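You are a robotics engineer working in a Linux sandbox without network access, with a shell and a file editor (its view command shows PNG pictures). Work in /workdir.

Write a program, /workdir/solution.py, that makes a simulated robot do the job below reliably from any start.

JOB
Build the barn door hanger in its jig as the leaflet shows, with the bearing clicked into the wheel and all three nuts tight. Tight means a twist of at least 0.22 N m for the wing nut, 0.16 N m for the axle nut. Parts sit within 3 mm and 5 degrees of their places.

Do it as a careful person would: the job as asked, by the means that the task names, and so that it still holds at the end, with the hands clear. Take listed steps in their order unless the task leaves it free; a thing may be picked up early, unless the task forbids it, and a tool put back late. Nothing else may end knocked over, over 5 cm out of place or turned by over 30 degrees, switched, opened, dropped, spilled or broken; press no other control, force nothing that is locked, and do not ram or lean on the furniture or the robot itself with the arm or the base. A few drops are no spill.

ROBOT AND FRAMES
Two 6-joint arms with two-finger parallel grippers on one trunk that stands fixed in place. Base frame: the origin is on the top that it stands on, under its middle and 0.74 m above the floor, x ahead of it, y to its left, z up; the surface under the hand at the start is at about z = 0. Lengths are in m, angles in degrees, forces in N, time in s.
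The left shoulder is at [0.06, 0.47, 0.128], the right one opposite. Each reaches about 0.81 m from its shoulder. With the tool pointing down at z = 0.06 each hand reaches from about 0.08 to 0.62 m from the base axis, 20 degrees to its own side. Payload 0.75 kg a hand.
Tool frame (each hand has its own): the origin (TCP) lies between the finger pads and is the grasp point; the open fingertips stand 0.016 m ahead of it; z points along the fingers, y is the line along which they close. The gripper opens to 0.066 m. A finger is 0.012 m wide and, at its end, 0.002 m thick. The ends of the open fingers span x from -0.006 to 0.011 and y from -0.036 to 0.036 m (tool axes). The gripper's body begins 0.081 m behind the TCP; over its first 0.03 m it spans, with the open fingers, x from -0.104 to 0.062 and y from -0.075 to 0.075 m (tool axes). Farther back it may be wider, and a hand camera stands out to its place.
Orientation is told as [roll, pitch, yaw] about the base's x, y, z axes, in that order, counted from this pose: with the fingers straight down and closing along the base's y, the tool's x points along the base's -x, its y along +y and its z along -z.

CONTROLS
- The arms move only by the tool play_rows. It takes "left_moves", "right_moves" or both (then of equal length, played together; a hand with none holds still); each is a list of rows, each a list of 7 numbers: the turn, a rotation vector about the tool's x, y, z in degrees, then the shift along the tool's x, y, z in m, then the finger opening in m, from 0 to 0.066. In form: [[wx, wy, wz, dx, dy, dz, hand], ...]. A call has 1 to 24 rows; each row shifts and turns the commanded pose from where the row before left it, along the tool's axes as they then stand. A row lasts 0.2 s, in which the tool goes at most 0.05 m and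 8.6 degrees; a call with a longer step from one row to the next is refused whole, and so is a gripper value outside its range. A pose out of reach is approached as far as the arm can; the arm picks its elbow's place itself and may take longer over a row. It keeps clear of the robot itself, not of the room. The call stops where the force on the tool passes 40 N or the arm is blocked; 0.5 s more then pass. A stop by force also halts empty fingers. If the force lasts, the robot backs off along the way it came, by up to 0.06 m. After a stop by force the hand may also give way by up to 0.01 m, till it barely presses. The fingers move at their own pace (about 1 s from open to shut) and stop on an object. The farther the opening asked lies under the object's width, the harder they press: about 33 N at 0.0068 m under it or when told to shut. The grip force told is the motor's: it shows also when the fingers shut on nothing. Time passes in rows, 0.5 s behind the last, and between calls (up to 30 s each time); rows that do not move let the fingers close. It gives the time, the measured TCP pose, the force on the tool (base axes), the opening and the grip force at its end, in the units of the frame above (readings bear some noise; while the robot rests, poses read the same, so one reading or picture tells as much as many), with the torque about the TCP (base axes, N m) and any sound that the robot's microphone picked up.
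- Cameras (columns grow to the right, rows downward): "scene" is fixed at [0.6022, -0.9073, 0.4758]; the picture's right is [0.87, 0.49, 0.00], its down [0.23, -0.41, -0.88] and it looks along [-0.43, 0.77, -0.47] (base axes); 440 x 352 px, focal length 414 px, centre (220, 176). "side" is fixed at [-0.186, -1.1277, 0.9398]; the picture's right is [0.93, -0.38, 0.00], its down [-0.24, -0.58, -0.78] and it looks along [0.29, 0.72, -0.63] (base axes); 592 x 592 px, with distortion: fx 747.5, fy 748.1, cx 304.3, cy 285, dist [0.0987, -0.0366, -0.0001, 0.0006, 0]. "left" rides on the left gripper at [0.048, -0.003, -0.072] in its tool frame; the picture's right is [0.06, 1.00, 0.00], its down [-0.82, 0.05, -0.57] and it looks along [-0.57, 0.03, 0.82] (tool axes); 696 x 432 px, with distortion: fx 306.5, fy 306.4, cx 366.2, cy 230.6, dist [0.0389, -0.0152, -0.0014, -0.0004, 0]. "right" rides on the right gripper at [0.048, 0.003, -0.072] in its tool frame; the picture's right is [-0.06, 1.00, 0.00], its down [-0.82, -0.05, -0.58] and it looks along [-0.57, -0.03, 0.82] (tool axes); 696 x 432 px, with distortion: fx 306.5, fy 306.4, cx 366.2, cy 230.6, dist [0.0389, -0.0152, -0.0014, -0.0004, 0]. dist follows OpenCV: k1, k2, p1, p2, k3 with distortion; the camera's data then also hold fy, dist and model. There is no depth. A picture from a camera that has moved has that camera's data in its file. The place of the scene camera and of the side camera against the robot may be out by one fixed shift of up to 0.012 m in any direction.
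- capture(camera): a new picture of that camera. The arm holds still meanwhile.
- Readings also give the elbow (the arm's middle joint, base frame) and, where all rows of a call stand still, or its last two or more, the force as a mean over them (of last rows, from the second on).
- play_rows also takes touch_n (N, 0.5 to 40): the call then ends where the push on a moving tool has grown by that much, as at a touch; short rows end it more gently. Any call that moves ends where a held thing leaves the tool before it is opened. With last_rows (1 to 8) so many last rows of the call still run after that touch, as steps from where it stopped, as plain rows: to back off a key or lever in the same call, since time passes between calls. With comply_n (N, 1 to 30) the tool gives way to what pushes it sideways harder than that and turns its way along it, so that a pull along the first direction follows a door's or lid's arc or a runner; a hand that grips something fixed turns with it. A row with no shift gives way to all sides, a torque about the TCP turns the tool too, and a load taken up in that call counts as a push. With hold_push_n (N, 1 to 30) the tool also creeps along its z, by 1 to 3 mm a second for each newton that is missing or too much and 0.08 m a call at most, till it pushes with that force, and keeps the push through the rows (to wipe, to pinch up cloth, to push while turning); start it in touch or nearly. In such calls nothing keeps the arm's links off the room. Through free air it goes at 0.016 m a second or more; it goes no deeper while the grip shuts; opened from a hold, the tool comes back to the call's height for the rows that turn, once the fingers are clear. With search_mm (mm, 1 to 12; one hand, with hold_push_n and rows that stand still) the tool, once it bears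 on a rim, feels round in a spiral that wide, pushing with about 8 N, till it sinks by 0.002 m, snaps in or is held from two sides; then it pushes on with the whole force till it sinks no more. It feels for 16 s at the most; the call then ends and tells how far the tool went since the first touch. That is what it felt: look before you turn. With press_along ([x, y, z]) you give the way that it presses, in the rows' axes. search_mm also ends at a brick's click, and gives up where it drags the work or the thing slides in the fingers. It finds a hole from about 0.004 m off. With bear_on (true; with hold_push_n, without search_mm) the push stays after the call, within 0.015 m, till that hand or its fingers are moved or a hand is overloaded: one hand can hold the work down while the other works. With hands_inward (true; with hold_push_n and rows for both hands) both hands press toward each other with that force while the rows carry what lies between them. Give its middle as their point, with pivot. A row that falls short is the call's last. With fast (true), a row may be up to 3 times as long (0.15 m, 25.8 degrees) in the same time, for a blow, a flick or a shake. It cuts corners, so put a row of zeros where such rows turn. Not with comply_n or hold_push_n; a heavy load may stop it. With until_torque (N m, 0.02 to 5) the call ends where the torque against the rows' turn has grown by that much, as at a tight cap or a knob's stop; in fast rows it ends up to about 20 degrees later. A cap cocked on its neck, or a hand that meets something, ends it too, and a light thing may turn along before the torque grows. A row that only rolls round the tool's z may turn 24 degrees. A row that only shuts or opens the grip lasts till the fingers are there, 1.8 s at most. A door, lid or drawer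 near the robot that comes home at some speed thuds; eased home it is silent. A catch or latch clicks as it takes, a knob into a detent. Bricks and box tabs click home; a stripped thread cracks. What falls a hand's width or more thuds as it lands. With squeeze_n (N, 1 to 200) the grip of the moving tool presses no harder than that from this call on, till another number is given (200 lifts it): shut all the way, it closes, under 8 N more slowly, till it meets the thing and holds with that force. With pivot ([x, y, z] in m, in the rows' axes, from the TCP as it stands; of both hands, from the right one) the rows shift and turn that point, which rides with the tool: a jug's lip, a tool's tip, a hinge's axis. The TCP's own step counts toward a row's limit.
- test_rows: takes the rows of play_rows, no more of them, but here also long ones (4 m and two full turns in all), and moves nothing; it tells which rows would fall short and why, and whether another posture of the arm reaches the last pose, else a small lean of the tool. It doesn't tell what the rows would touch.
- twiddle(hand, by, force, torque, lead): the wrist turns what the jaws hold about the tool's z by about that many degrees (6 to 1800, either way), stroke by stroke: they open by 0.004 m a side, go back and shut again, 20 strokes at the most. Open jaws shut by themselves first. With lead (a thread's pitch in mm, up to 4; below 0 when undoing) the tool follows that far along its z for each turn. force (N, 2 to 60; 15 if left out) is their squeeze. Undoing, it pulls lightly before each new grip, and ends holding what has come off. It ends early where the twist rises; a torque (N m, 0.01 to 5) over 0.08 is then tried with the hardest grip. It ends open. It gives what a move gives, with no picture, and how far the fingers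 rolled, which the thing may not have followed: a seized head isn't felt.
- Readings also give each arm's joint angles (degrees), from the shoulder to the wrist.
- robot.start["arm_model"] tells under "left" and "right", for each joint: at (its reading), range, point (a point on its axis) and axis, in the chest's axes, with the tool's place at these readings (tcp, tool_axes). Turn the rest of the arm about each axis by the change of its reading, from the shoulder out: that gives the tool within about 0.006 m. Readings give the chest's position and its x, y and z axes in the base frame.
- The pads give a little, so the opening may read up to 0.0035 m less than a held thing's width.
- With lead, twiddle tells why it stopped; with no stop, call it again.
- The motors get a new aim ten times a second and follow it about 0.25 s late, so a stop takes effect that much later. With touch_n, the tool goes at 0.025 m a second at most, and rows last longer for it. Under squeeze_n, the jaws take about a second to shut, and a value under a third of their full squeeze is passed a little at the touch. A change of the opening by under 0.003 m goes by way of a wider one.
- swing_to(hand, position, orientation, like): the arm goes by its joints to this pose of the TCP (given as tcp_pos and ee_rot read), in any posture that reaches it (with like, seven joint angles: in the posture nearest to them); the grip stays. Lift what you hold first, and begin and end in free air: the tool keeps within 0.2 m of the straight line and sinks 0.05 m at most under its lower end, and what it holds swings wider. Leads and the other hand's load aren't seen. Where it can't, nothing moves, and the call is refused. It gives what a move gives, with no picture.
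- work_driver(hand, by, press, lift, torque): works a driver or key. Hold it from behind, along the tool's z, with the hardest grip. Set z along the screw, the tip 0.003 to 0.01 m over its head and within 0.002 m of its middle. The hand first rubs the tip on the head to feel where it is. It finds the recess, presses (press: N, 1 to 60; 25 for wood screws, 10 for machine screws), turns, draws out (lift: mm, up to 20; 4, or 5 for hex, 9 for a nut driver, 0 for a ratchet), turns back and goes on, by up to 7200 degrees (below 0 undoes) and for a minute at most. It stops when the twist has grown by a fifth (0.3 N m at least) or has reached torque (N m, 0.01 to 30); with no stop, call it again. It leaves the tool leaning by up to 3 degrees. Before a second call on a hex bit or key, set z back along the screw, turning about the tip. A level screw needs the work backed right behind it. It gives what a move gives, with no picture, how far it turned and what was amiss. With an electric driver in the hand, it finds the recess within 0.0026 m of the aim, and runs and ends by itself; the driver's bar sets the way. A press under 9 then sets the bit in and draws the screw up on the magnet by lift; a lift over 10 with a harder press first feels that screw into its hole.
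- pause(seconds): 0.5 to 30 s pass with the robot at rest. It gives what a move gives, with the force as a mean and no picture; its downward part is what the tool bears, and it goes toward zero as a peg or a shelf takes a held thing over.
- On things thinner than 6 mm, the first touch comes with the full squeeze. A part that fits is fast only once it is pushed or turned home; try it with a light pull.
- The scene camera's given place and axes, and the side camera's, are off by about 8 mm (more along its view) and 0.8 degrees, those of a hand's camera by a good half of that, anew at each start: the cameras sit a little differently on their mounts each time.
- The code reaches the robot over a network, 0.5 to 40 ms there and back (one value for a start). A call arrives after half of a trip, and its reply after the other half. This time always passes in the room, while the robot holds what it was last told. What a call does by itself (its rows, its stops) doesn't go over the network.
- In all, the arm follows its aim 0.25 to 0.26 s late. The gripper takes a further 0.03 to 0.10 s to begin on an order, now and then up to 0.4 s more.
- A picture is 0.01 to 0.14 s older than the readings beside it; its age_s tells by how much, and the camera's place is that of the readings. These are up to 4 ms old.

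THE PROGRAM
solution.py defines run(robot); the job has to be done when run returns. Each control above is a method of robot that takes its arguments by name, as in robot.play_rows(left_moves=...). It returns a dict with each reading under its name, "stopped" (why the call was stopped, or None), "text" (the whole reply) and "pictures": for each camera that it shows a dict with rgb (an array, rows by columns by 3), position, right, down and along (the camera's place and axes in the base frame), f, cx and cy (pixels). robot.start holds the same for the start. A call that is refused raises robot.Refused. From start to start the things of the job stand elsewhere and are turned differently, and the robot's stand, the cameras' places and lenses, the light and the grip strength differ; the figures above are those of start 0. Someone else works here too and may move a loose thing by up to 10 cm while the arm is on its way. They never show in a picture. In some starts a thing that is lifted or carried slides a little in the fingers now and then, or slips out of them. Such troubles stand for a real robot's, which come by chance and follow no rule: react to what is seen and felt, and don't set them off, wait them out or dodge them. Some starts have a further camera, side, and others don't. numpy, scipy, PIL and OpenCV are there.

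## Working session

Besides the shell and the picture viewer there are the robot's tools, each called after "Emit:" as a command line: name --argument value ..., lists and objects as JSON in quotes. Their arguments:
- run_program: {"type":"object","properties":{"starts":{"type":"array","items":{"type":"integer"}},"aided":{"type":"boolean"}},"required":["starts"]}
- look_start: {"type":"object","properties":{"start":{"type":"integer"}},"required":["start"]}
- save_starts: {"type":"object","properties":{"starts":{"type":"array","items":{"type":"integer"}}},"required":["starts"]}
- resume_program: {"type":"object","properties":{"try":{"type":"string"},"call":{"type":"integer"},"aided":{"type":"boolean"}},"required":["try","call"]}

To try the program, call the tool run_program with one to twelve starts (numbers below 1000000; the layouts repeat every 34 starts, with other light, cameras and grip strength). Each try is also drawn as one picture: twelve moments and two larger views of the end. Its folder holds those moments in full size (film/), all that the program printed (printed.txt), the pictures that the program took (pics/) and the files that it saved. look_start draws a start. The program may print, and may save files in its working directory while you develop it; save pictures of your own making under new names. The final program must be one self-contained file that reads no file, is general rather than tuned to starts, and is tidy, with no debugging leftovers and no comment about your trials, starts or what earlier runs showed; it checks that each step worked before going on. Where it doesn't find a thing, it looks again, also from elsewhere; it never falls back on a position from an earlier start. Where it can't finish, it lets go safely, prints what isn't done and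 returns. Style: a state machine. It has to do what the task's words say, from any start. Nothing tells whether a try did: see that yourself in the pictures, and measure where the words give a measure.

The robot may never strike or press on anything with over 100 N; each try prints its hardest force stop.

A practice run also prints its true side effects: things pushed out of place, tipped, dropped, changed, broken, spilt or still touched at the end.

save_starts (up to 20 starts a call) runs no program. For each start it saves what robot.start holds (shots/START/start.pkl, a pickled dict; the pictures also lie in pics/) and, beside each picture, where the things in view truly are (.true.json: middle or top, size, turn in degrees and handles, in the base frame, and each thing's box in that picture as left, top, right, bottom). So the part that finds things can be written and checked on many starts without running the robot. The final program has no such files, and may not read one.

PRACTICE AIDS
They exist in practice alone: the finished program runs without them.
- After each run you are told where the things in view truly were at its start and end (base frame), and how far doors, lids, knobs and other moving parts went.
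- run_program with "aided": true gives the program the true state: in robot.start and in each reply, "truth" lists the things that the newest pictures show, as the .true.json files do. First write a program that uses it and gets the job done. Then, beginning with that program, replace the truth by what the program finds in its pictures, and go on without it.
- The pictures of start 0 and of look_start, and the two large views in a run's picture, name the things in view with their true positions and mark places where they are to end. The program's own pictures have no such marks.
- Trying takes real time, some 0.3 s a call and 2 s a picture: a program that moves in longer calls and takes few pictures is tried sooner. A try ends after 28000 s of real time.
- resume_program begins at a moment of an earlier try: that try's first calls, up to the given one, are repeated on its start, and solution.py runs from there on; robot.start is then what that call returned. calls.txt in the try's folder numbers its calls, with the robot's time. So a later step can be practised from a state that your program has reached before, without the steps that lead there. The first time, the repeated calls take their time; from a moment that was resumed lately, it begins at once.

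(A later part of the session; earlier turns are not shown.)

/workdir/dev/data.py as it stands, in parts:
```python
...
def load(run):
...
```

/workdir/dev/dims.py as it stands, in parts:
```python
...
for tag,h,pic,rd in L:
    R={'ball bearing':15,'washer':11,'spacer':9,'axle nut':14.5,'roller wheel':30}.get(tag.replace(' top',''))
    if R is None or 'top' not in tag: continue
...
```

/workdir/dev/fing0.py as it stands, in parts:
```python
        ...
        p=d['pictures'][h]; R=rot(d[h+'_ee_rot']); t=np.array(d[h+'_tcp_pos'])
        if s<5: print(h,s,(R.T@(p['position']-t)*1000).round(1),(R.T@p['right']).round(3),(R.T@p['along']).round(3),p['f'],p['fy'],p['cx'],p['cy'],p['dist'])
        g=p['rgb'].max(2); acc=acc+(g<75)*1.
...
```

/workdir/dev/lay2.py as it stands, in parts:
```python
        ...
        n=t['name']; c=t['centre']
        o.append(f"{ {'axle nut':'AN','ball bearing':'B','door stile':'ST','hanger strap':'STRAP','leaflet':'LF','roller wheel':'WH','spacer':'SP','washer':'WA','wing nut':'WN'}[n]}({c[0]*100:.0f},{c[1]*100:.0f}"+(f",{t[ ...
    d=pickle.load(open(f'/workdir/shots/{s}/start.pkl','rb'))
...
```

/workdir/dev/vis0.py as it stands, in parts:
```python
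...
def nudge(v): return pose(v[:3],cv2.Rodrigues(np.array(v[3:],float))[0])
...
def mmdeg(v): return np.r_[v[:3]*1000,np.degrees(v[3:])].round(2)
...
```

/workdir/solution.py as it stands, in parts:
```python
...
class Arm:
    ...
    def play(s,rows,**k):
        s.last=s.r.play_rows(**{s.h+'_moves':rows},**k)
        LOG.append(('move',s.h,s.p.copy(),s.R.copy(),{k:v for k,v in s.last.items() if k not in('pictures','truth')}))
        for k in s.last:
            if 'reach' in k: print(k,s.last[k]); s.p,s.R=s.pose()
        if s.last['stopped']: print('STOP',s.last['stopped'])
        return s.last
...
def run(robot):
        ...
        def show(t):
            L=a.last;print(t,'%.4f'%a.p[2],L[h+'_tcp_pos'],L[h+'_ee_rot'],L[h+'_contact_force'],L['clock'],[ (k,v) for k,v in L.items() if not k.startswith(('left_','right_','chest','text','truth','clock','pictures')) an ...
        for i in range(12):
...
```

```bash
mkdir -p /workdir/src && cd /workdir/src && cat > 00_head.py <<'E'
"""Builds the barn door hanger in its jig with two arms and their hand cameras.

Order of the leaflet: stile, two wing nuts, spacer, wheel, bearing, washer, axle nut.
Poses are 4 x 4 matrices, lengths are in metres and angles in radians.
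"""
from dataclasses import dataclass

import cv2
import numpy as np
from numpy.linalg import inv, norm
from scipy.spatial.transform import Rotation

MM = 0.001
DEG = np.pi / 180
E
cat > 10_geometry.py <<'E'
# ---------------------------------------------------------------- geometry

def rot_y(angle):
    c, s = np.cos(angle), np.sin(angle)
    return np.array([[c, 0, s], [0, 1, 0], [-s, 0, c]])


def rot_z(angle):
    c, s = np.cos(angle), np.sin(angle)
    return np.array([[c, -s, 0], [s, c, 0], [0, 0, 1]])


def make_pose(position, rotation=None):
    pose = np.eye(4)
    pose[:3, 3] = position
    if rotation is not None:
        pose[:3, :3] = rotation
    return pose


def shift(x=0.0, y=0.0, z=0.0):
    return make_pose([x, y, z])


def spin(angle):
    return make_pose(0, rot_z(angle))


def from_step(step):
    """Pose for six numbers: a shift and a rotation vector."""
    return make_pose(step[:3], cv2.Rodrigues(np.array(step[3:], float))[0])


def to_step(pose):
    return np.r_[pose[:3, 3], Rotation.from_matrix(pose[:3, :3]).as_rotvec()]


def carry(pose, points):
    return np.asarray(points) @ pose[:3, :3].T + pose[:3, 3]


def yaw_of(pose):
    return np.arctan2(pose[1, 0], pose[0, 0])


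def lean_of(pose):
    """Angle between the pose's z axis and the vertical, up or down."""
    return np.arccos(min(1.0, abs(pose[2, 2])))


def wrap(angle, period=2 * np.pi):
    return (angle + period / 2) % period - period / 2


def apart(a, b):
    """Level distance between two poses."""
    return norm(a[:2, 3] - b[:2, 3])


def lattice(*axes):
    return np.stack(np.meshgrid(*axes, indexing="ij"), -1).reshape(-1, len(axes))


def span(half, step):
    count = int(round(half / step))
    return np.arange(-count, count + 1) * step


# -------------------------------------------------------------- kinematics

FINGERS_DOWN = make_pose(0, np.diag([-1.0, 1.0, -1.0]))
UPPER_ARM = np.array([0.05955, 0.0, 0.3])
FOREARM = 0.3
HAND = 0.1997
FINGERTIP = 0.016
JOINT_LOW = np.array([-170, -100, 27, -80, 15, -168]) * DEG
JOINT_HIGH = np.array([170, 67, 172, 80, 121, 168]) * DEG


def forward(shoulder, joints):
    turn = rot_z(joints[0]) @ rot_y(joints[1])
    point = shoulder + turn @ UPPER_ARM
    turn = turn @ rot_y(joints[2])
    point = point + turn[:, 2] * FOREARM
    turn = turn @ rot_z(joints[3]) @ rot_y(joints[4]) @ rot_z(joints[5])
    return make_pose(point + turn[:, 2] * HAND, turn)


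def inverse(shoulder, pose):
    """Elbow-up joint angles for a tool pose; beyond its reach the arm comes out straight."""
    wrist = pose[:3, 3] - pose[:3, 2] * HAND - shoulder
    upper, crook = norm(UPPER_ARM), np.arctan2(UPPER_ARM[0], UPPER_ARM[2])
    bend = np.arccos(np.clip((wrist @ wrist - upper**2 - FOREARM**2) / (2 * upper * FOREARM), -1, 1))
    waist = np.arctan2(wrist[1], wrist[0])
    lift = (np.arctan2(norm(wrist[:2]), wrist[2])
            - np.arctan2(FOREARM * np.sin(bend), upper + FOREARM * np.cos(bend)))
    rest = (rot_z(waist) @ rot_y(lift + bend)).T @ pose[:3, :3]
    return np.array([waist, lift - crook, bend + crook, np.arctan2(rest[1, 2], rest[0, 2]),
                     np.arccos(np.clip(rest[2, 2], -1, 1)), np.arctan2(rest[2, 1], -rest[2, 0])])
E
cat > 20_vision.py <<'E'
# ------------------------------------------------------ pictures and edges

def camera_pose(picture):
    along = np.array(picture["along"]) / norm(picture["along"])
    down = np.cross(along, picture["right"])
    down /= norm(down)
    return make_pose(picture["position"], np.c_[np.cross(down, along), down, along])


class View:
    """A picture, the pose of its camera, and a mask of the pixels that nothing hides."""

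    def __init__(self, picture, pose):
        self.rgb = np.asarray(picture["rgb"], np.uint8)
        self.pose = pose
        self.focal = np.array([picture["f"], picture.get("fy", picture["f"])])
        self.centre = np.array([picture["cx"], picture["cy"]]) - 0.5
        self.distortion = np.array(picture.get("dist", np.zeros(5)), float)
        self.free = np.zeros(self.rgb.shape[:2], np.uint8)
        self.free[3:-3, 3:-3] = 1

    def smooth(self, sigma=0.6):
        return cv2.GaussianBlur(self.rgb.astype(np.float32), (0, 0), sigma)

    def project(self, points):
        """Pixels of points; those behind the camera land far outside the picture."""
        local = carry(inv(self.pose), points)
        depth = np.maximum(local[..., 2], 1e-4)
        x, y = local[..., 0] / depth, local[..., 1] / depth
        k1, k2, p1, p2 = self.distortion[:4]
        square = np.minimum(x * x + y * y, 2.5)
        gain = 1 + k1 * square + k2 * square**2
        near = square < 2.5
        bent = [x * gain + near * (2 * p1 * x * y + p2 * (square + 2 * x * x)),
                y * gain + near * (2 * p2 * x * y + p1 * (square + 2 * y * y))]
        return np.clip(np.stack(bent, -1) * self.focal + self.centre, -9000, 9000)

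    def shows(self, pixels):
        return lookup(self.free, pixels, cv2.INTER_NEAREST) > 0

    def hide(self, pixels, margin=5):
        """Takes a polygon, and a margin round it, out of the free pixels."""
        polygon = [np.int32(np.round(pixels))]
        cv2.fillPoly(self.free, polygon, 0)
        cv2.polylines(self.free, polygon, True, 0, 2 * margin + 1)

    def hide_solid(self, points):
        ahead = carry(inv(self.pose), points)[:, 2] > 0.01
        if ahead.sum() > 2:
            self.hide(cv2.convexHull(np.float32(self.project(points[ahead])))[:, 0])

    def pixel_size(self, point):
        return norm(point - self.pose[:3, 3]) / self.focal[0]


def lookup(image, pixels, mode=cv2.INTER_LINEAR):
    shape = pixels.shape[:-1]
    grid = np.float32(pixels).reshape(-1, shape[-1], 2)
    values = cv2.remap(image, grid, None, mode, borderMode=cv2.BORDER_REPLICATE)
    return values.reshape(shape + image.shape[2:])


# An outline is an array with a row for each edge point: its place, the edge's direction (clockwise
# from above), its polarity (1: brighter outside, -1: darker outside, 0: either) and its weight.

def line(start, end, count, polarity=0, weight=1.0):
    start, end = np.array(start, float), np.array(end, float)
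    places = start + (np.arange(count)[:, None] + 0.8) / (count + 0.6) * (end - start)
    return np.c_[places, np.tile(np.r_[(end - start) / norm(end - start), polarity, weight], (count, 1))]


def circle(radius, z, x=0.0, count=28, polarity=0, weight=1.0):
    angle = np.arange(count) * 2 * np.pi / count
    c, s, one = np.cos(angle), np.sin(angle), np.ones(count)
    return np.c_[x + radius * c, radius * s, z * one, s, -c, 0 * one, polarity * one, weight * one]


def rectangle(half_x, half_y, z, polarity=0, weight=1.0):
    corners = [[half_x, half_y, z], [half_x, -half_y, z], [-half_x, -half_y, z], [-half_x, half_y, z]]
    return np.vstack([line(corners[i], corners[(i + 1) % 4], count, polarity, weight)
                      for i, count in enumerate((12, 40, 12, 40))])


def trace(view, outline, pose):
    """Pixels of an outline at a pose, and their outward normals in the picture."""
    pixels = view.project(carry(pose, outline[:, :3]))
    along = view.project(carry(pose, outline[:, :3] + 1e-5 * outline[:, 3:6])) - pixels
    along /= norm(along, axis=1, keepdims=True) + 1e-12
    return pixels, np.c_[-along[:, 1], along[:, 0]]


def contrast(change, polarity):
    """Strength of a change of colour across an edge; nil where it goes the wrong way."""
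    return np.where(polarity == 0, np.sqrt((change**2).mean(-1)), np.maximum(change.mean(-1) * polarity, 0))


def nearest_edges(image, pixels, normals, polarity, reach):
    """Offset along each normal, and strength, of the clearest edge within reach."""
    offsets = span(reach + 1, 0.5)
    probes = pixels[:, None] + offsets[:, None] * normals[:, None]
    beside = (normals[:, ::-1] * [1, -1])[:, None]
    profile = sum(lookup(image, probes + k * beside) for k in (-1, 0, 1)) / 3
    slope = contrast((profile[:, 4:] - profile[:, :-4]) / 2, polarity[:, None])
    offsets = offsets[2:-2]
    peak = np.clip((slope * np.exp(-0.5 * (offsets / reach)**2)).argmax(1), 1, len(offsets) - 2)
    before, top, after = (slope[np.arange(len(peak)), peak + k] for k in (-1, 0, 1))
    fine = np.clip(0.5 * (before - after) / np.minimum(before - 2 * top + after, -1e-6), -1, 1)
    return offsets[peak] + 0.5 * fine, np.where((top >= before) & (top >= after), top, 0)


def match(view, outline, pose, shifts, blur=0.8):
    """How well the outline lies on edges of the picture, for each shift in its own axes."""
    image = view.smooth(blur)
    _, normals = trace(view, outline, pose)
    scores = []
    for some in np.array_split(shifts, 1 + len(shifts) // 2000):
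        pixels = view.project(carry(pose, outline[:, :3] + some[:, None]))
        change = lookup(image, pixels + 1.2 * blur * normals) - lookup(image, pixels - 1.2 * blur * normals)
        scores.append((np.sqrt(contrast(change, outline[:, 6])) * view.shows(pixels)) @ outline[:, 7])
    return np.concatenate(scores) / outline[:, 7].sum()


@dataclass
class Fit:
    pose: np.ndarray
    information: np.ndarray     # of a step in the pose's own axes
    shown: np.ndarray           # which points of the outline are in view
    found: np.ndarray           # which of them lie on an edge

    @property
    def support(self):
        return self.found.sum() / max(self.shown.sum(), 12)


def fit(view, outline, pose, doubt, reaches=(5, 3, 2)):
    """Draws an outline onto the picture's edges; doubt is how far off the pose may be, by axis."""
    image = view.smooth()
    places, prior, step = outline[:, :3], 1 / np.square(doubt), np.zeros(6)
    for reach in reaches:
        pixels, normals = trace(view, outline, pose @ from_step(step))
        offsets, strength = nearest_edges(image, pixels, normals, outline[:, 6], reach)
        aims = pixels + offsets[:, None] * normals
        shown = view.shows(pixels)
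        trust = outline[:, 7] * shown * (strength > 2) * np.minimum(strength / 15, 1)

        def miss(trial):
            return ((view.project(carry(pose @ from_step(trial), places)) - aims) * normals).sum(1)

        for _ in range(4):
            error = miss(step)
            slope = np.array([miss(step + d) - error for d in np.eye(6) * 1e-6]).T / 1e-6
            weight = trust / (1 + (4 * error / reach)**2) / 0.5**2
            information = slope.T @ (slope * weight[:, None])
            step = step - np.linalg.solve(information + np.diag(prior), slope.T @ (weight * error) + prior * step)
    return Fit(pose @ from_step(step), information, shown, (trust > 0) & (abs(miss(step)) < 0.8))


def doubt(level, height, lean, turn):
    """Doubt about a pose, given in millimetres and degrees."""
    return np.array([level * MM, level * MM, height * MM, lean * DEG, lean * DEG, turn * DEG])
E
cat > 30_things.py <<'E'
# ------------------------------------------------------------------ things

# The jig's frame lies on the bench under the strap's middle, with x toward the axle.
BOLTS = (-104.3 * MM, -24.3 * MM)
AXLE = 107.3 * MM
BOLT_TOP = 51 * MM
AXLE_TOP = 65 * MM
STRAP_TOP = 17 * MM
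POCKET = (129.5 * MM, 20.65 * MM)
BOARD = (160.2 * MM, 49.85 * MM)
JIG_EDGES = np.vstack([rectangle(*POCKET, 16.7 * MM, -1),
                       rectangle(150.5 * MM, 39.87 * MM, 16.7 * MM, -1, 0.3),
                       rectangle(*BOARD, 12 * MM, -1, 0.7)])
JIG_EDGES[:104, 6] = 1
STILE_HOLES = (-20 * MM, 60 * MM)
STILE_HALF = (115 * MM, 26.9 * MM)


@dataclass(frozen=True, eq=False)
class Kind:
    """A sort of part. Its frame lies in the middle of its underside."""
    name: str
    radius: float
    height: float
    width: float            # between the fingers
    tip: float              # height of the fingertips when they hold it
    ahead: float            # where its middle lies along the tool's x when it is held
    outline: np.ndarray

    def solid(self):
        """Points whose hull encloses the part."""
        if self is STILE:
            return lattice(span(STILE_HALF[0], 11.5 * MM), [-STILE_HALF[1], STILE_HALF[1]], [0, self.height])
        rims = [circle(self.width / 2, z, count=16)[:, :3] for z in (0, self.outline[0, 2])]
        return np.vstack(rims + [lattice([-self.radius, self.radius], [-2 * MM, 2 * MM], [0, self.height])])


def rings(z, *radii):
    return np.vstack([circle(r * MM, z * MM, count=int(20 + 1.5 * r)) for r in radii])


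def wing_edges():
    return np.vstack([line([end * 12.5 * MM, side * 1.65 * MM, 19.3 * MM],
                           [end * 18 * MM, side * 1.65 * MM, 19.3 * MM], 6)
                      for end in (-1, 1) for side in (-1, 1)])


STILE = Kind("door stile", 118 * MM, 19 * MM, 54 * MM, 4 * MM, 3 * MM,
             np.vstack([rectangle(*STILE_HALF, 19 * MM, weight=0.5)]
                       + [circle(4.85 * MM, 19 * MM, x, polarity=1) for x in STILE_HOLES]))
WING_NUT = Kind("wing nut", 19.5 * MM, 20 * MM, 15.5 * MM, 3 * MM, 1 * MM,
                np.vstack([rings(10, 4.1, 7), wing_edges()]))
SPACER = Kind("spacer", 9 * MM, 10 * MM, 18 * MM, 3 * MM, 3 * MM, rings(10, 5.2, 9.1))
WHEEL = Kind("roller wheel", 30 * MM, 16 * MM, 60 * MM, 2 * MM, 3 * MM, rings(16, 16.15, 29.8))
BEARING = Kind("ball bearing", 15 * MM, 9 * MM, 30 * MM, 4 * MM, 3 * MM, rings(9, 5.5, 7.4, 12.95, 15))
WASHER = Kind("washer", 11 * MM, 3 * MM, 22 * MM, -1.5 * MM, 3 * MM, rings(3, 5.5, 11))
AXLE_NUT = Kind("axle nut", 14.7 * MM, 14 * MM, 29.5 * MM, 3 * MM, 1 * MM, rings(14, 5.4, 14.5))
KINDS = (STILE, WING_NUT, SPACER, WHEEL, BEARING, WASHER, AXLE_NUT)


def jig_outline(eye, foot):
    """The jig with its three studs as seen from a point of its frame; foot: where each stud begins to show."""
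    parts = [JIG_EDGES]
    for x, top, radius, low in zip((*BOLTS, AXLE), (BOLT_TOP, BOLT_TOP, AXLE_TOP), (4 * MM, 4 * MM, 5 * MM), foot):
        if low < top - 5 * MM:
            parts.append(circle(radius - 0.95 * MM, top, x, count=20))
            toward = eye[:2] - [x, 0]
            for side in (-1, 1):
                angle = np.arctan2(toward[1], toward[0]) + side * np.arccos(min(radius / norm(toward), 1))
                flank = [x + radius * np.cos(angle), radius * np.sin(angle)]
                parts.append(line([*flank, top - 2 * MM], [*flank, max(low, top - 16 * MM)], 6, weight=0.5))
    return np.vstack(parts)


def finger_corners(opening, side):
    """Corners of a finger's silhouette in the tool's frame: inner edge, tip, outer edge."""
    corners = np.array([[-21.35, 5.5, -39.3], [-1.35, -0.05, 15.7], [8.58, -0.05, 15.7],
                        [8.58, 1.77, 15.7], [14.58, 15.0, -14.3]]) * MM
    return (corners + [0, opening / 2, 0]) * [1, side, 1]


def fit_mount(picture, mount, opening):
    """Where a hand's camera truly sits in the tool's frame, from how it sees the fingers."""
    edges = []
    for side in (1, -1):
        corners = finger_corners(opening, side)
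        for a, b, count in ((1, 0, 22), (2, 1, 6), (4, 3, 18)):
            edges.append(line(*corners[[a, b][::side]], count, polarity=1))
    outline, view = np.vstack(edges), View(picture, mount)
    shifts = lattice(span(12 * MM, 1.2 * MM), span(12 * MM, 1.2 * MM), span(20 * MM, 2 * MM)) @ mount[:3, :3].T
    start = make_pose(shifts[match(view, outline, np.eye(4), shifts, blur=3).argmax()])
    found = fit(view, outline, start, doubt(10, 10, 0.4, 0.4), (10, 6, 3, 2))
    return inv(found.pose) @ mount, found.support


def hide_fingers(view, tool, opening):
    for side in (1, -1):
        pixels = view.project(carry(tool, finger_corners(opening, side)))
        low = pixels[1] + 3 * (pixels[0] - pixels[1])
        view.hide(np.vstack([low, pixels[1:], pixels[4] + [side * 60, 8], pixels[4] + [side * 500, -10],
                             low + [side * 500, 0]]))


def refine(view, kind, pose, search=6 * MM):
    """Exact pose of a part that lies level near the given pose."""
    size = view.pixel_size(pose[:3, 3])
    step = max(size, search / 14)
    shifts = lattice(span(search, step), span(search, step), [0])
    outline = kind.outline[kind.outline[:, 2] == kind.outline[0, 2]]
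    turns = [pose @ spin(a) for a in (span(4 * DEG, 0.5 * DEG) if kind is STILE else [0])]
    scores = np.array([match(view, outline, turned, shifts, max(0.8, 0.7 * step / size)) for turned in turns])
    turn, best = np.unravel_index(scores.argmax(), scores.shape)
    pose = turns[turn] @ make_pose(shifts[best])
    if kind is WING_NUT:
        pose = max((pose @ spin(a) for a in span(90 * DEG, 3 * DEG)),
                   key=lambda turned: match(view, wing_edges(), turned, np.zeros((1, 3)))[0])
    return fit(view, kind.outline, pose, doubt(3, 1.5, 0.3, 3 if kind in (STILE, WING_NUT) else 0.01), (4, 3, 2))


def refine_held(view, kind, pose):
    """Exact pose of a part between the fingers, where it may have slid or tipped."""
    shifts = lattice(span(5 * MM, 0.5 * MM), span(0.5 * MM, 0.5 * MM), span(4 * MM, 0.5 * MM))
    pose = pose @ make_pose(shifts[match(view, kind.outline, pose, shifts, 1.2).argmax()])
    return fit(view, kind.outline, pose, doubt(3, 3, 4, 5 if kind in (STILE, WING_NUT) else 0.01))
E
cat > 50_arm.py <<'E'
# -------------------------------------------------------------------- arms

class Trouble(Exception):
    """A step did not go as planned."""


OPEN = 0.066
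FULL_SQUEEZE = 200


class Arm:
    """One arm with its camera. Poses are true ones: the readings with the joints' errors taken out."""

    ERROR_DOUBT = np.r_[np.array([1.5, 1, 1, 3, 2, 2, 0.4, 0.4]) * DEG, 1.5 * MM]

    def __init__(self, robot, side):
        self.robot, self.side = robot, side
        self.inward = 1 if side == "right" else -1
        self.shoulder = np.array(robot.start["arm_model"][side]["point"][1]) + robot.start["chest position"]
        self.errors = np.zeros(9)
        self.mount = None
        self.grip = OPEN
        self.slack = np.zeros(6)
        self.read(robot.start)

    def read(self, reply):
        self.reply = {key: value for key, value in reply.items() if key != "pictures"}
        turn = Rotation.from_euler("xyz", self.reading("ee_rot"), degrees=True).as_matrix()
        self.told = make_pose(self.reading("tcp_pos"), turn) @ FINGERS_DOWN
        self.joints = inverse(self.shoulder, self.told)

    def reading(self, name):
        return np.array(self.reply[f"{self.side}_{name}"], float)

    @property
    def opening(self):
        return float(self.reading("opening"))

    @property
    def push(self):
        return self.reading("contact_force")[2]

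    @property
    def pose(self):
        return self.true_pose(self.joints, self.errors)

    @staticmethod
    def joint_errors(joints, errors):
        """Fixed offsets of the six joints, and the sag of shoulder and elbow."""
        forearm = np.sin(joints[1] + joints[2])
        return errors[:6] + [0, errors[6] * (0.7 * np.sin(joints[1] + 0.2) + 0.5 * forearm), errors[7] * forearm, 0, 0, 0]

    def true_pose(self, joints, errors):
        return shift(z=errors[8]) @ forward(self.shoulder, joints + self.joint_errors(joints, errors))

    def joints_for(self, pose):
        joints = inverse(self.shoulder, shift(z=-self.errors[8]) @ pose)
        return joints - self.joint_errors(joints - self.errors[:6], self.errors)

    def reaches(self, pose):
        joints = self.joints_for(pose)
        return bool((joints > JOINT_LOW).all() and (joints < JOINT_HIGH).all())

    def round_shoulder(self, heading, radius, z, roll=0.0, pitch=0.0):
        """A pose with the fingers down, placed by heading and distance from the shoulder."""
        place = self.shoulder[:2] + radius * np.array([np.cos(heading), np.sin(heading)])
        return make_pose([*place, z], rot_z(heading - roll) @ rot_y(pitch)) @ FINGERS_DOWN

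    def friction_band(self):
        """How far each joint's aim must lead before the joint moves."""
        reach = norm(self.told[:2, 3] - self.shoulder[:2])
        return np.array([0.2, 0.05 + 1.25 * reach, 0.4, 0.15, 0.08, 0.15]) * DEG

    def rows(self, poses):
        steps = [to_step(inv(a) @ b) for a, b in zip(poses, poses[1:])]
        return [[*(step[3:] / DEG), *step[:3], self.grip] for step in steps]

    def play(self, rows, **options):
        """Plays rows; returns why they were stopped, if they were."""
        for first in range(0, len(rows), 24):
            moves = {f"{self.side}_moves": np.array(rows[first:first + 24], float).tolist()}
            self.read(self.robot.play_rows(**moves, **options))
            short = [f"{key}: {value}" for key, value in self.reply.items() if "out of reach" in key]
            if self.reply["stopped"] or short:
                self.slack = np.zeros(6)
                return self.reply["stopped"] or short[0]
        return None

    def follow(self, way, pace=0.04, **options):
        """Moves through a list of joint angles, taking up the friction's slack at the outset."""
        start, band = self.joints, self.friction_band()
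        first = way[0] - start
        lead = np.where(abs(first) > 0.04 * DEG, np.sign(first) * band - self.slack, 0)
        poses, before = [self.told], start
        for joints in way:
            step = to_step(inv(forward(self.shoulder, before)) @ forward(self.shoulder, joints))
            turn = max(norm(step[3:]), abs(joints - before).max() / 2)
            count = int(max(norm(step[:3]) / pace, turn / (7 * DEG))) + 1
            poses += [forward(self.shoulder, before + (joints - before) * k / count + lead)
                      for k in range(1, count + 1)]
            before = joints
        stopped = self.play(self.rows(poses), **options)
        if not stopped:
            last = self.joints - ([start] + list(way))[-2]
            rest = np.clip(self.slack + lead + way[-1] - self.joints, -band, band)
            self.slack = np.where(abs(last) > 0.15 * DEG, np.sign(last) * band, rest)
        return stopped

    def move(self, pose, pace=0.03, **options):
        """Moves the tool in a straight line."""
        start = self.pose
        step = to_step(inv(start) @ pose)
        count = int(max(norm(step[:3]) / 0.03, norm(step[3:]) / (14 * DEG))) + 1
        way = [self.joints_for(start @ from_step(step * k / count)) for k in range(1, count + 1)]
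        return self.follow(way, pace, **options)

    def settle(self, pose, within=0.4 * MM, height=0.8 * MM, tries=8):
        """Corrects until the tool is at the pose; the last bit is done by the wrist, which sticks least."""
        for _ in range(tries):
            now = self.pose
            miss = pose[:3, 3] - now[:3, 3]
            near = abs(miss[2]) < height and norm(to_step(inv(now) @ pose)[3:]) < 0.9 * DEG
            if near and norm(miss[:2]) < within:
                return True
            if near and norm(miss[:2]) < 1.6 * MM:
                across = now[:3, :3].T @ [miss[0], miss[1], 0]
                self.move(now @ from_step([across[0], across[1], 0, -across[1] / HAND, across[0] / HAND, 0]))
            else:
                self.move(pose)
        return False

    def set_grip(self, opening, squeeze=FULL_SQUEEZE):
        self.grip = float(np.clip(opening, 0, OPEN))
        return self.play([[0, 0, 0, 0, 0, 0, self.grip]] * 2, squeeze_n=squeeze)

    def look(self):
        """A picture of this hand's camera, taken at rest, with the fingers masked."""
        self.play([[0, 0, 0, 0, 0, 0, self.grip]])
        picture = self.robot.capture(camera=self.side)["pictures"][self.side]
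        view = View(picture, self.pose @ self.mount)
        hide_fingers(view, self.pose, self.opening)
        return view


class Calibration:
    """Finds the jig's pose and both arms' joint errors from all sightings of the jig."""

    def __init__(self, arms, jig):
        self.arms, self.jig, self.sightings = arms, jig, []

    def add(self, arm, found):
        """Notes a fit of the jig in a picture that the arm has just taken."""
        noise = np.diag(doubt(0.5, 0.5, 0.12, 0.12)**2)
        spread = inv(found.information + np.diag(doubt(100, 100, 30, 30)**-2)) + noise
        self.sightings.append((arm, arm.joints, inv(arm.pose) @ found.pose, np.linalg.cholesky(inv(spread)).T))

    def solve(self):
        def unpack(values):
            errors = {arm: values[3 + 9 * i:12 + 9 * i] for i, arm in enumerate(self.arms)}
            return shift(*values[:2]) @ spin(values[2]), errors

        def misses(values):
            jig, errors = unpack(values)
            return np.array([scale @ to_step(inv(arm.true_pose(joints, errors[arm]) @ seen) @ jig)
                             for arm, joints, seen, scale in self.sightings])

        values = np.concatenate([self.jig[:2, 3], [yaw_of(self.jig)]] + [arm.errors for arm in self.arms])
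        prior = np.r_[0, 0, 0, np.tile(Arm.ERROR_DOUBT**-2, len(self.arms))]
        error = misses(values)
        slope = np.array([(misses(values + d) - error).ravel() for d in np.eye(len(values)) * 1e-6]).T / 1e-6
        for tolerance in (1e6, 100, 10, 4, 4):
            weight = np.repeat(1 / (1 + (error**2).mean(1) / tolerance), 6)
            values = values - np.linalg.solve(slope.T @ (slope * weight[:, None]) + np.diag(prior),
                                              slope.T @ (weight * error.ravel()) + prior * values)
            error = misses(values)
        self.jig, errors = unpack(values)
        for arm in self.arms:
            arm.errors = errors[arm]
        return np.sqrt((error**2).mean(1))
E
cd ../dev; cat > build.py <<'E'
"""build.py [extra files...] : joins src/*.py (+ extras from dev/) into solution.py ; also writes dev/sol.py (src only)"""
import glob,sys
S='\n\n\n'.join(open(f).read().strip('\n') for f in sorted(glob.glob('/workdir/src/*.py')))+'\n'
open('/workdir/dev/sol.py','w').write(S)
if sys.argv[1:]!=['lib']:
    open('/workdir/solution.py','w').write(S+''.join('\n\n'+open('/workdir/dev/'+f).read() for f in sys.argv[1:]))
E
python3 build.py lib; python3 - <<'E'
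from sol import *
import pickle,time,os,vis0
G,MX=pickle.load(open('fing.pkl','rb'))
class R: pass
D=[];t=time.time()
for s in sorted(map(int,os.listdir('../shots')))[::2]+[33]:
    R.start=pickle.load(open(f'/workdir/shots/{s}/start.pkl','rb'))
    for h in('left','right'):
        a=Arm(R,h);p=R.start['pictures'][h];m,sup=fit_mount(p,inv(a.told)@camera_pose(p),a.opening)
        D.append(np.r_[vis0.mmdeg(to_step(vis0.MOUNT[h]@vis0.nudge(MX[s,h])@inv(m))),sup])
D=np.array(D);print(D.mean(0),D.std(0),D.min(0),D.max(0),(time.time()-t)/len(D),sep='\n')
E
```

```text
[ 0.014  0.    -0.045 -0.001 -0.044 -0.     0.948]
[0.007 0.006 0.015 0.019 0.023 0.013 0.034]
[ 0.    -0.02  -0.09  -0.05  -0.1   -0.04   0.868]
[ 0.03  0.02 -0.    0.04  0.01  0.03  1.  ]
0.12016285619428081
```

```bash
cd /workdir && ls && wc -l src/* && cat src/00_head.py src/10_geometry.py src/20_vision.py
```

```text
dev
pics
runs
shots
solution.py
src
start0
   14 src/00_head.py
   99 src/10_geometry.py
  160 src/20_vision.py
  124 src/30_things.py
  179 src/50_arm.py
  576 total
"""Builds the barn door hanger in its jig with two arms and their hand cameras.

Order of the leaflet: stile, two wing nuts, spacer, wheel, bearing, washer, axle nut.
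Poses are 4 x 4 matrices, lengths are in metres and angles in radians.
"""
from dataclasses import dataclass

import cv2
import numpy as np
from numpy.linalg import inv, norm
from scipy.spatial.transform import Rotation

MM = 0.001
DEG = np.pi / 180
# ---------------------------------------------------------------- geometry

def rot_y(angle):
    c, s = np.cos(angle), np.sin(angle)
    return np.array([[c, 0, s], [0, 1, 0], [-s, 0, c]])


def rot_z(angle):
    c, s = np.cos(angle), np.sin(angle)
    return np.array([[c, -s, 0], [s, c, 0], [0, 0, 1]])


def make_pose(position, rotation=None):
    pose = np.eye(4)
    pose[:3, 3] = position
    if rotation is not None:
        pose[:3, :3] = rotation
    return pose


def shift(x=0.0, y=0.0, z=0.0):
    return make_pose([x, y, z])


def spin(angle):
    return make_pose(0, rot_z(angle))


def from_step(step):
    """Pose for six numbers: a shift and a rotation vector."""
    return make_pose(step[:3], cv2.Rodrigues(np.array(step[3:], float))[0])


def to_step(pose):
    return np.r_[pose[:3, 3], Rotation.from_matrix(pose[:3, :3]).as_rotvec()]


def carry(pose, points):
    return np.asarray(points) @ pose[:3, :3].T + pose[:3, 3]


def yaw_of(pose):
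    return np.arctan2(pose[1, 0], pose[0, 0])


def lean_of(pose):
    """Angle between the pose's z axis and the vertical, up or down."""
    return np.arccos(min(1.0, abs(pose[2, 2])))


def wrap(angle, period=2 * np.pi):
    return (angle + period / 2) % period - period / 2


def apart(a, b):
    """Level distance between two poses."""
    return norm(a[:2, 3] - b[:2, 3])


def lattice(*axes):
    return np.stack(np.meshgrid(*axes, indexing="ij"), -1).reshape(-1, len(axes))


def span(half, step):
    count = int(round(half / step))
    return np.arange(-count, count + 1) * step


# -------------------------------------------------------------- kinematics

FINGERS_DOWN = make_pose(0, np.diag([-1.0, 1.0, -1.0]))
UPPER_ARM = np.array([0.05955, 0.0, 0.3])
FOREARM = 0.3
HAND = 0.1997
FINGERTIP = 0.016
JOINT_LOW = np.array([-170, -100, 27, -80, 15, -168]) * DEG
JOINT_HIGH = np.array([170, 67, 172, 80, 121, 168]) * DEG


def forward(shoulder, joints):
    turn = rot_z(joints[0]) @ rot_y(joints[1])
    point = shoulder + turn @ UPPER_ARM
    turn = turn @ rot_y(joints[2])
    point = point + turn[:, 2] * FOREARM
    turn = turn @ rot_z(joints[3]) @ rot_y(joints[4]) @ rot_z(joints[5])
    return make_pose(point + turn[:, 2] * HAND, turn)


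def inverse(shoulder, pose):
    """Elbow-up joint angles for a tool pose; beyond its reach the arm comes out straight."""
    wrist = pose[:3, 3] - pose[:3, 2] * HAND - shoulder
    upper, crook = norm(UPPER_ARM), np.arctan2(UPPER_ARM[0], UPPER_ARM[2])
    bend = np.arccos(np.clip((wrist @ wrist - upper**2 - FOREARM**2) / (2 * upper * FOREARM), -1, 1))
    waist = np.arctan2(wrist[1], wrist[0])
    lift = (np.arctan2(norm(wrist[:2]), wrist[2])
            - np.arctan2(FOREARM * np.sin(bend), upper + FOREARM * np.cos(bend)))
    rest = (rot_z(waist) @ rot_y(lift + bend)).T @ pose[:3, :3]
    return np.array([waist, lift - crook, bend + crook, np.arctan2(rest[1, 2], rest[0, 2]),
                     np.arccos(np.clip(rest[2, 2], -1, 1)), np.arctan2(rest[2, 1], -rest[2, 0])])
# ------------------------------------------------------ pictures and edges

def camera_pose(picture):
    along = np.array(picture["along"]) / norm(picture["along"])
    down = np.cross(along, picture["right"])
    down /= norm(down)
    return make_pose(picture["position"], np.c_[np.cross(down, along), down, along])


class View:
    """A picture, the pose of its camera, and a mask of the pixels that nothing hides."""

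    def __init__(self, picture, pose):
        self.rgb = np.asarray(picture["rgb"], np.uint8)
        self.pose = pose
        self.focal = np.array([picture["f"], picture.get("fy", picture["f"])])
        self.centre = np.array([picture["cx"], picture["cy"]]) - 0.5
        self.distortion = np.array(picture.get("dist", np.zeros(5)), float)
        self.free = np.zeros(self.rgb.shape[:2], np.uint8)
        self.free[3:-3, 3:-3] = 1

    def smooth(self, sigma=0.6):
        return cv2.GaussianBlur(self.rgb.astype(np.float32), (0, 0), sigma)

    def project(self, points):
        """Pixels of points; those behind the camera land far outside the picture."""
        local = carry(inv(self.pose), points)
        depth = np.maximum(local[..., 2], 1e-4)
        x, y = local[..., 0] / depth, local[..., 1] / depth
        k1, k2, p1, p2 = self.distortion[:4]
        square = np.minimum(x * x + y * y, 2.5)
        gain = 1 + k1 * square + k2 * square**2
        near = square < 2.5
        bent = [x * gain + near * (2 * p1 * x * y + p2 * (square + 2 * x * x)),
                y * gain + near * (2 * p2 * x * y + p1 * (square + 2 * y * y))]
        return np.clip(np.stack(bent, -1) * self.focal + self.centre, -9000, 9000)

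    def shows(self, pixels):
        return lookup(self.free, pixels, cv2.INTER_NEAREST) > 0

    def hide(self, pixels, margin=5):
        """Takes a polygon, and a margin round it, out of the free pixels."""
        polygon = [np.int32(np.round(pixels))]
        cv2.fillPoly(self.free, polygon, 0)
        cv2.polylines(self.free, polygon, True, 0, 2 * margin + 1)

    def hide_solid(self, points):
        ahead = carry(inv(self.pose), points)[:, 2] > 0.01
        if ahead.sum() > 2:
            self.hide(cv2.convexHull(np.float32(self.project(points[ahead])))[:, 0])

    def pixel_size(self, point):
        return norm(point - self.pose[:3, 3]) / self.focal[0]


def lookup(image, pixels, mode=cv2.INTER_LINEAR):
    shape = pixels.shape[:-1]
    grid = np.float32(pixels).reshape(-1, shape[-1], 2)
    values = cv2.remap(image, grid, None, mode, borderMode=cv2.BORDER_REPLICATE)
    return values.reshape(shape + image.shape[2:])


# An outline is an array with a row for each edge point: its place, the edge's direction (clockwise
# from above), its polarity (1: brighter outside, -1: darker outside, 0: either) and its weight.

def line(start, end, count, polarity=0, weight=1.0):
    start, end = np.array(start, float), np.array(end, float)
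    places = start + (np.arange(count)[:, None] + 0.8) / (count + 0.6) * (end - start)
    return np.c_[places, np.tile(np.r_[(end - start) / norm(end - start), polarity, weight], (count, 1))]


def circle(radius, z, x=0.0, count=28, polarity=0, weight=1.0):
    angle = np.arange(count) * 2 * np.pi / count
    c, s, one = np.cos(angle), np.sin(angle), np.ones(count)
    return np.c_[x + radius * c, radius * s, z * one, s, -c, 0 * one, polarity * one, weight * one]


def rectangle(half_x, half_y, z, polarity=0, weight=1.0):
    corners = [[half_x, half_y, z], [half_x, -half_y, z], [-half_x, -half_y, z], [-half_x, half_y, z]]
    return np.vstack([line(corners[i], corners[(i + 1) % 4], count, polarity, weight)
                      for i, count in enumerate((12, 40, 12, 40))])


def trace(view, outline, pose):
    """Pixels of an outline at a pose, and their outward normals in the picture."""
    pixels = view.project(carry(pose, outline[:, :3]))
    along = view.project(carry(pose, outline[:, :3] + 1e-5 * outline[:, 3:6])) - pixels
    along /= norm(along, axis=1, keepdims=True) + 1e-12
    return pixels, np.c_[-along[:, 1], along[:, 0]]


def contrast(change, polarity):
    """Strength of a change of colour across an edge; nil where it goes the wrong way."""
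    return np.where(polarity == 0, np.sqrt((change**2).mean(-1)), np.maximum(change.mean(-1) * polarity, 0))


def nearest_edges(image, pixels, normals, polarity, reach):
    """Offset along each normal, and strength, of the clearest edge within reach."""
    offsets = span(reach + 1, 0.5)
    probes = pixels[:, None] + offsets[:, None] * normals[:, None]
    beside = (normals[:, ::-1] * [1, -1])[:, None]
    profile = sum(lookup(image, probes + k * beside) for k in (-1, 0, 1)) / 3
    slope = contrast((profile[:, 4:] - profile[:, :-4]) / 2, polarity[:, None])
    offsets = offsets[2:-2]
    peak = np.clip((slope * np.exp(-0.5 * (offsets / reach)**2)).argmax(1), 1, len(offsets) - 2)
    before, top, after = (slope[np.arange(len(peak)), peak + k] for k in (-1, 0, 1))
    fine = np.clip(0.5 * (before - after) / np.minimum(before - 2 * top + after, -1e-6), -1, 1)
    return offsets[peak] + 0.5 * fine, np.where((top >= before) & (top >= after), top, 0)


def match(view, outline, pose, shifts, blur=0.8):
    """How well the outline lies on edges of the picture, for each shift in its own axes."""
    image = view.smooth(blur)
    _, normals = trace(view, outline, pose)
    scores = []
    for some in np.array_split(shifts, 1 + len(shifts) // 2000):
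        pixels = view.project(carry(pose, outline[:, :3] + some[:, None]))
        change = lookup(image, pixels + 1.2 * blur * normals) - lookup(image, pixels - 1.2 * blur * normals)
        scores.append((np.sqrt(contrast(change, outline[:, 6])) * view.shows(pixels)) @ outline[:, 7])
    return np.concatenate(scores) / outline[:, 7].sum()


@dataclass
class Fit:
    pose: np.ndarray
    information: np.ndarray     # of a step in the pose's own axes
    shown: np.ndarray           # which points of the outline are in view
    found: np.ndarray           # which of them lie on an edge

    @property
    def support(self):
        return self.found.sum() / max(self.shown.sum(), 12)


def fit(view, outline, pose, doubt, reaches=(5, 3, 2)):
    """Draws an outline onto the picture's edges; doubt is how far off the pose may be, by axis."""
    image = view.smooth()
    places, prior, step = outline[:, :3], 1 / np.square(doubt), np.zeros(6)
    for reach in reaches:
        pixels, normals = trace(view, outline, pose @ from_step(step))
        offsets, strength = nearest_edges(image, pixels, normals, outline[:, 6], reach)
        aims = pixels + offsets[:, None] * normals
        shown = view.shows(pixels)
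        trust = outline[:, 7] * shown * (strength > 2) * np.minimum(strength / 15, 1)

        def miss(trial):
            return ((view.project(carry(pose @ from_step(trial), places)) - aims) * normals).sum(1)

        for _ in range(4):
            error = miss(step)
            slope = np.array([miss(step + d) - error for d in np.eye(6) * 1e-6]).T / 1e-6
            weight = trust / (1 + (4 * error / reach)**2) / 0.5**2
            information = slope.T @ (slope * weight[:, None])
            step = step - np.linalg.solve(information + np.diag(prior), slope.T @ (weight * error) + prior * step)
    return Fit(pose @ from_step(step), information, shown, (trust > 0) & (abs(miss(step)) < 0.8))


def doubt(level, height, lean, turn):
    """Doubt about a pose, given in millimetres and degrees."""
    return np.array([level * MM, level * MM, height * MM, lean * DEG, lean * DEG, turn * DEG])
```

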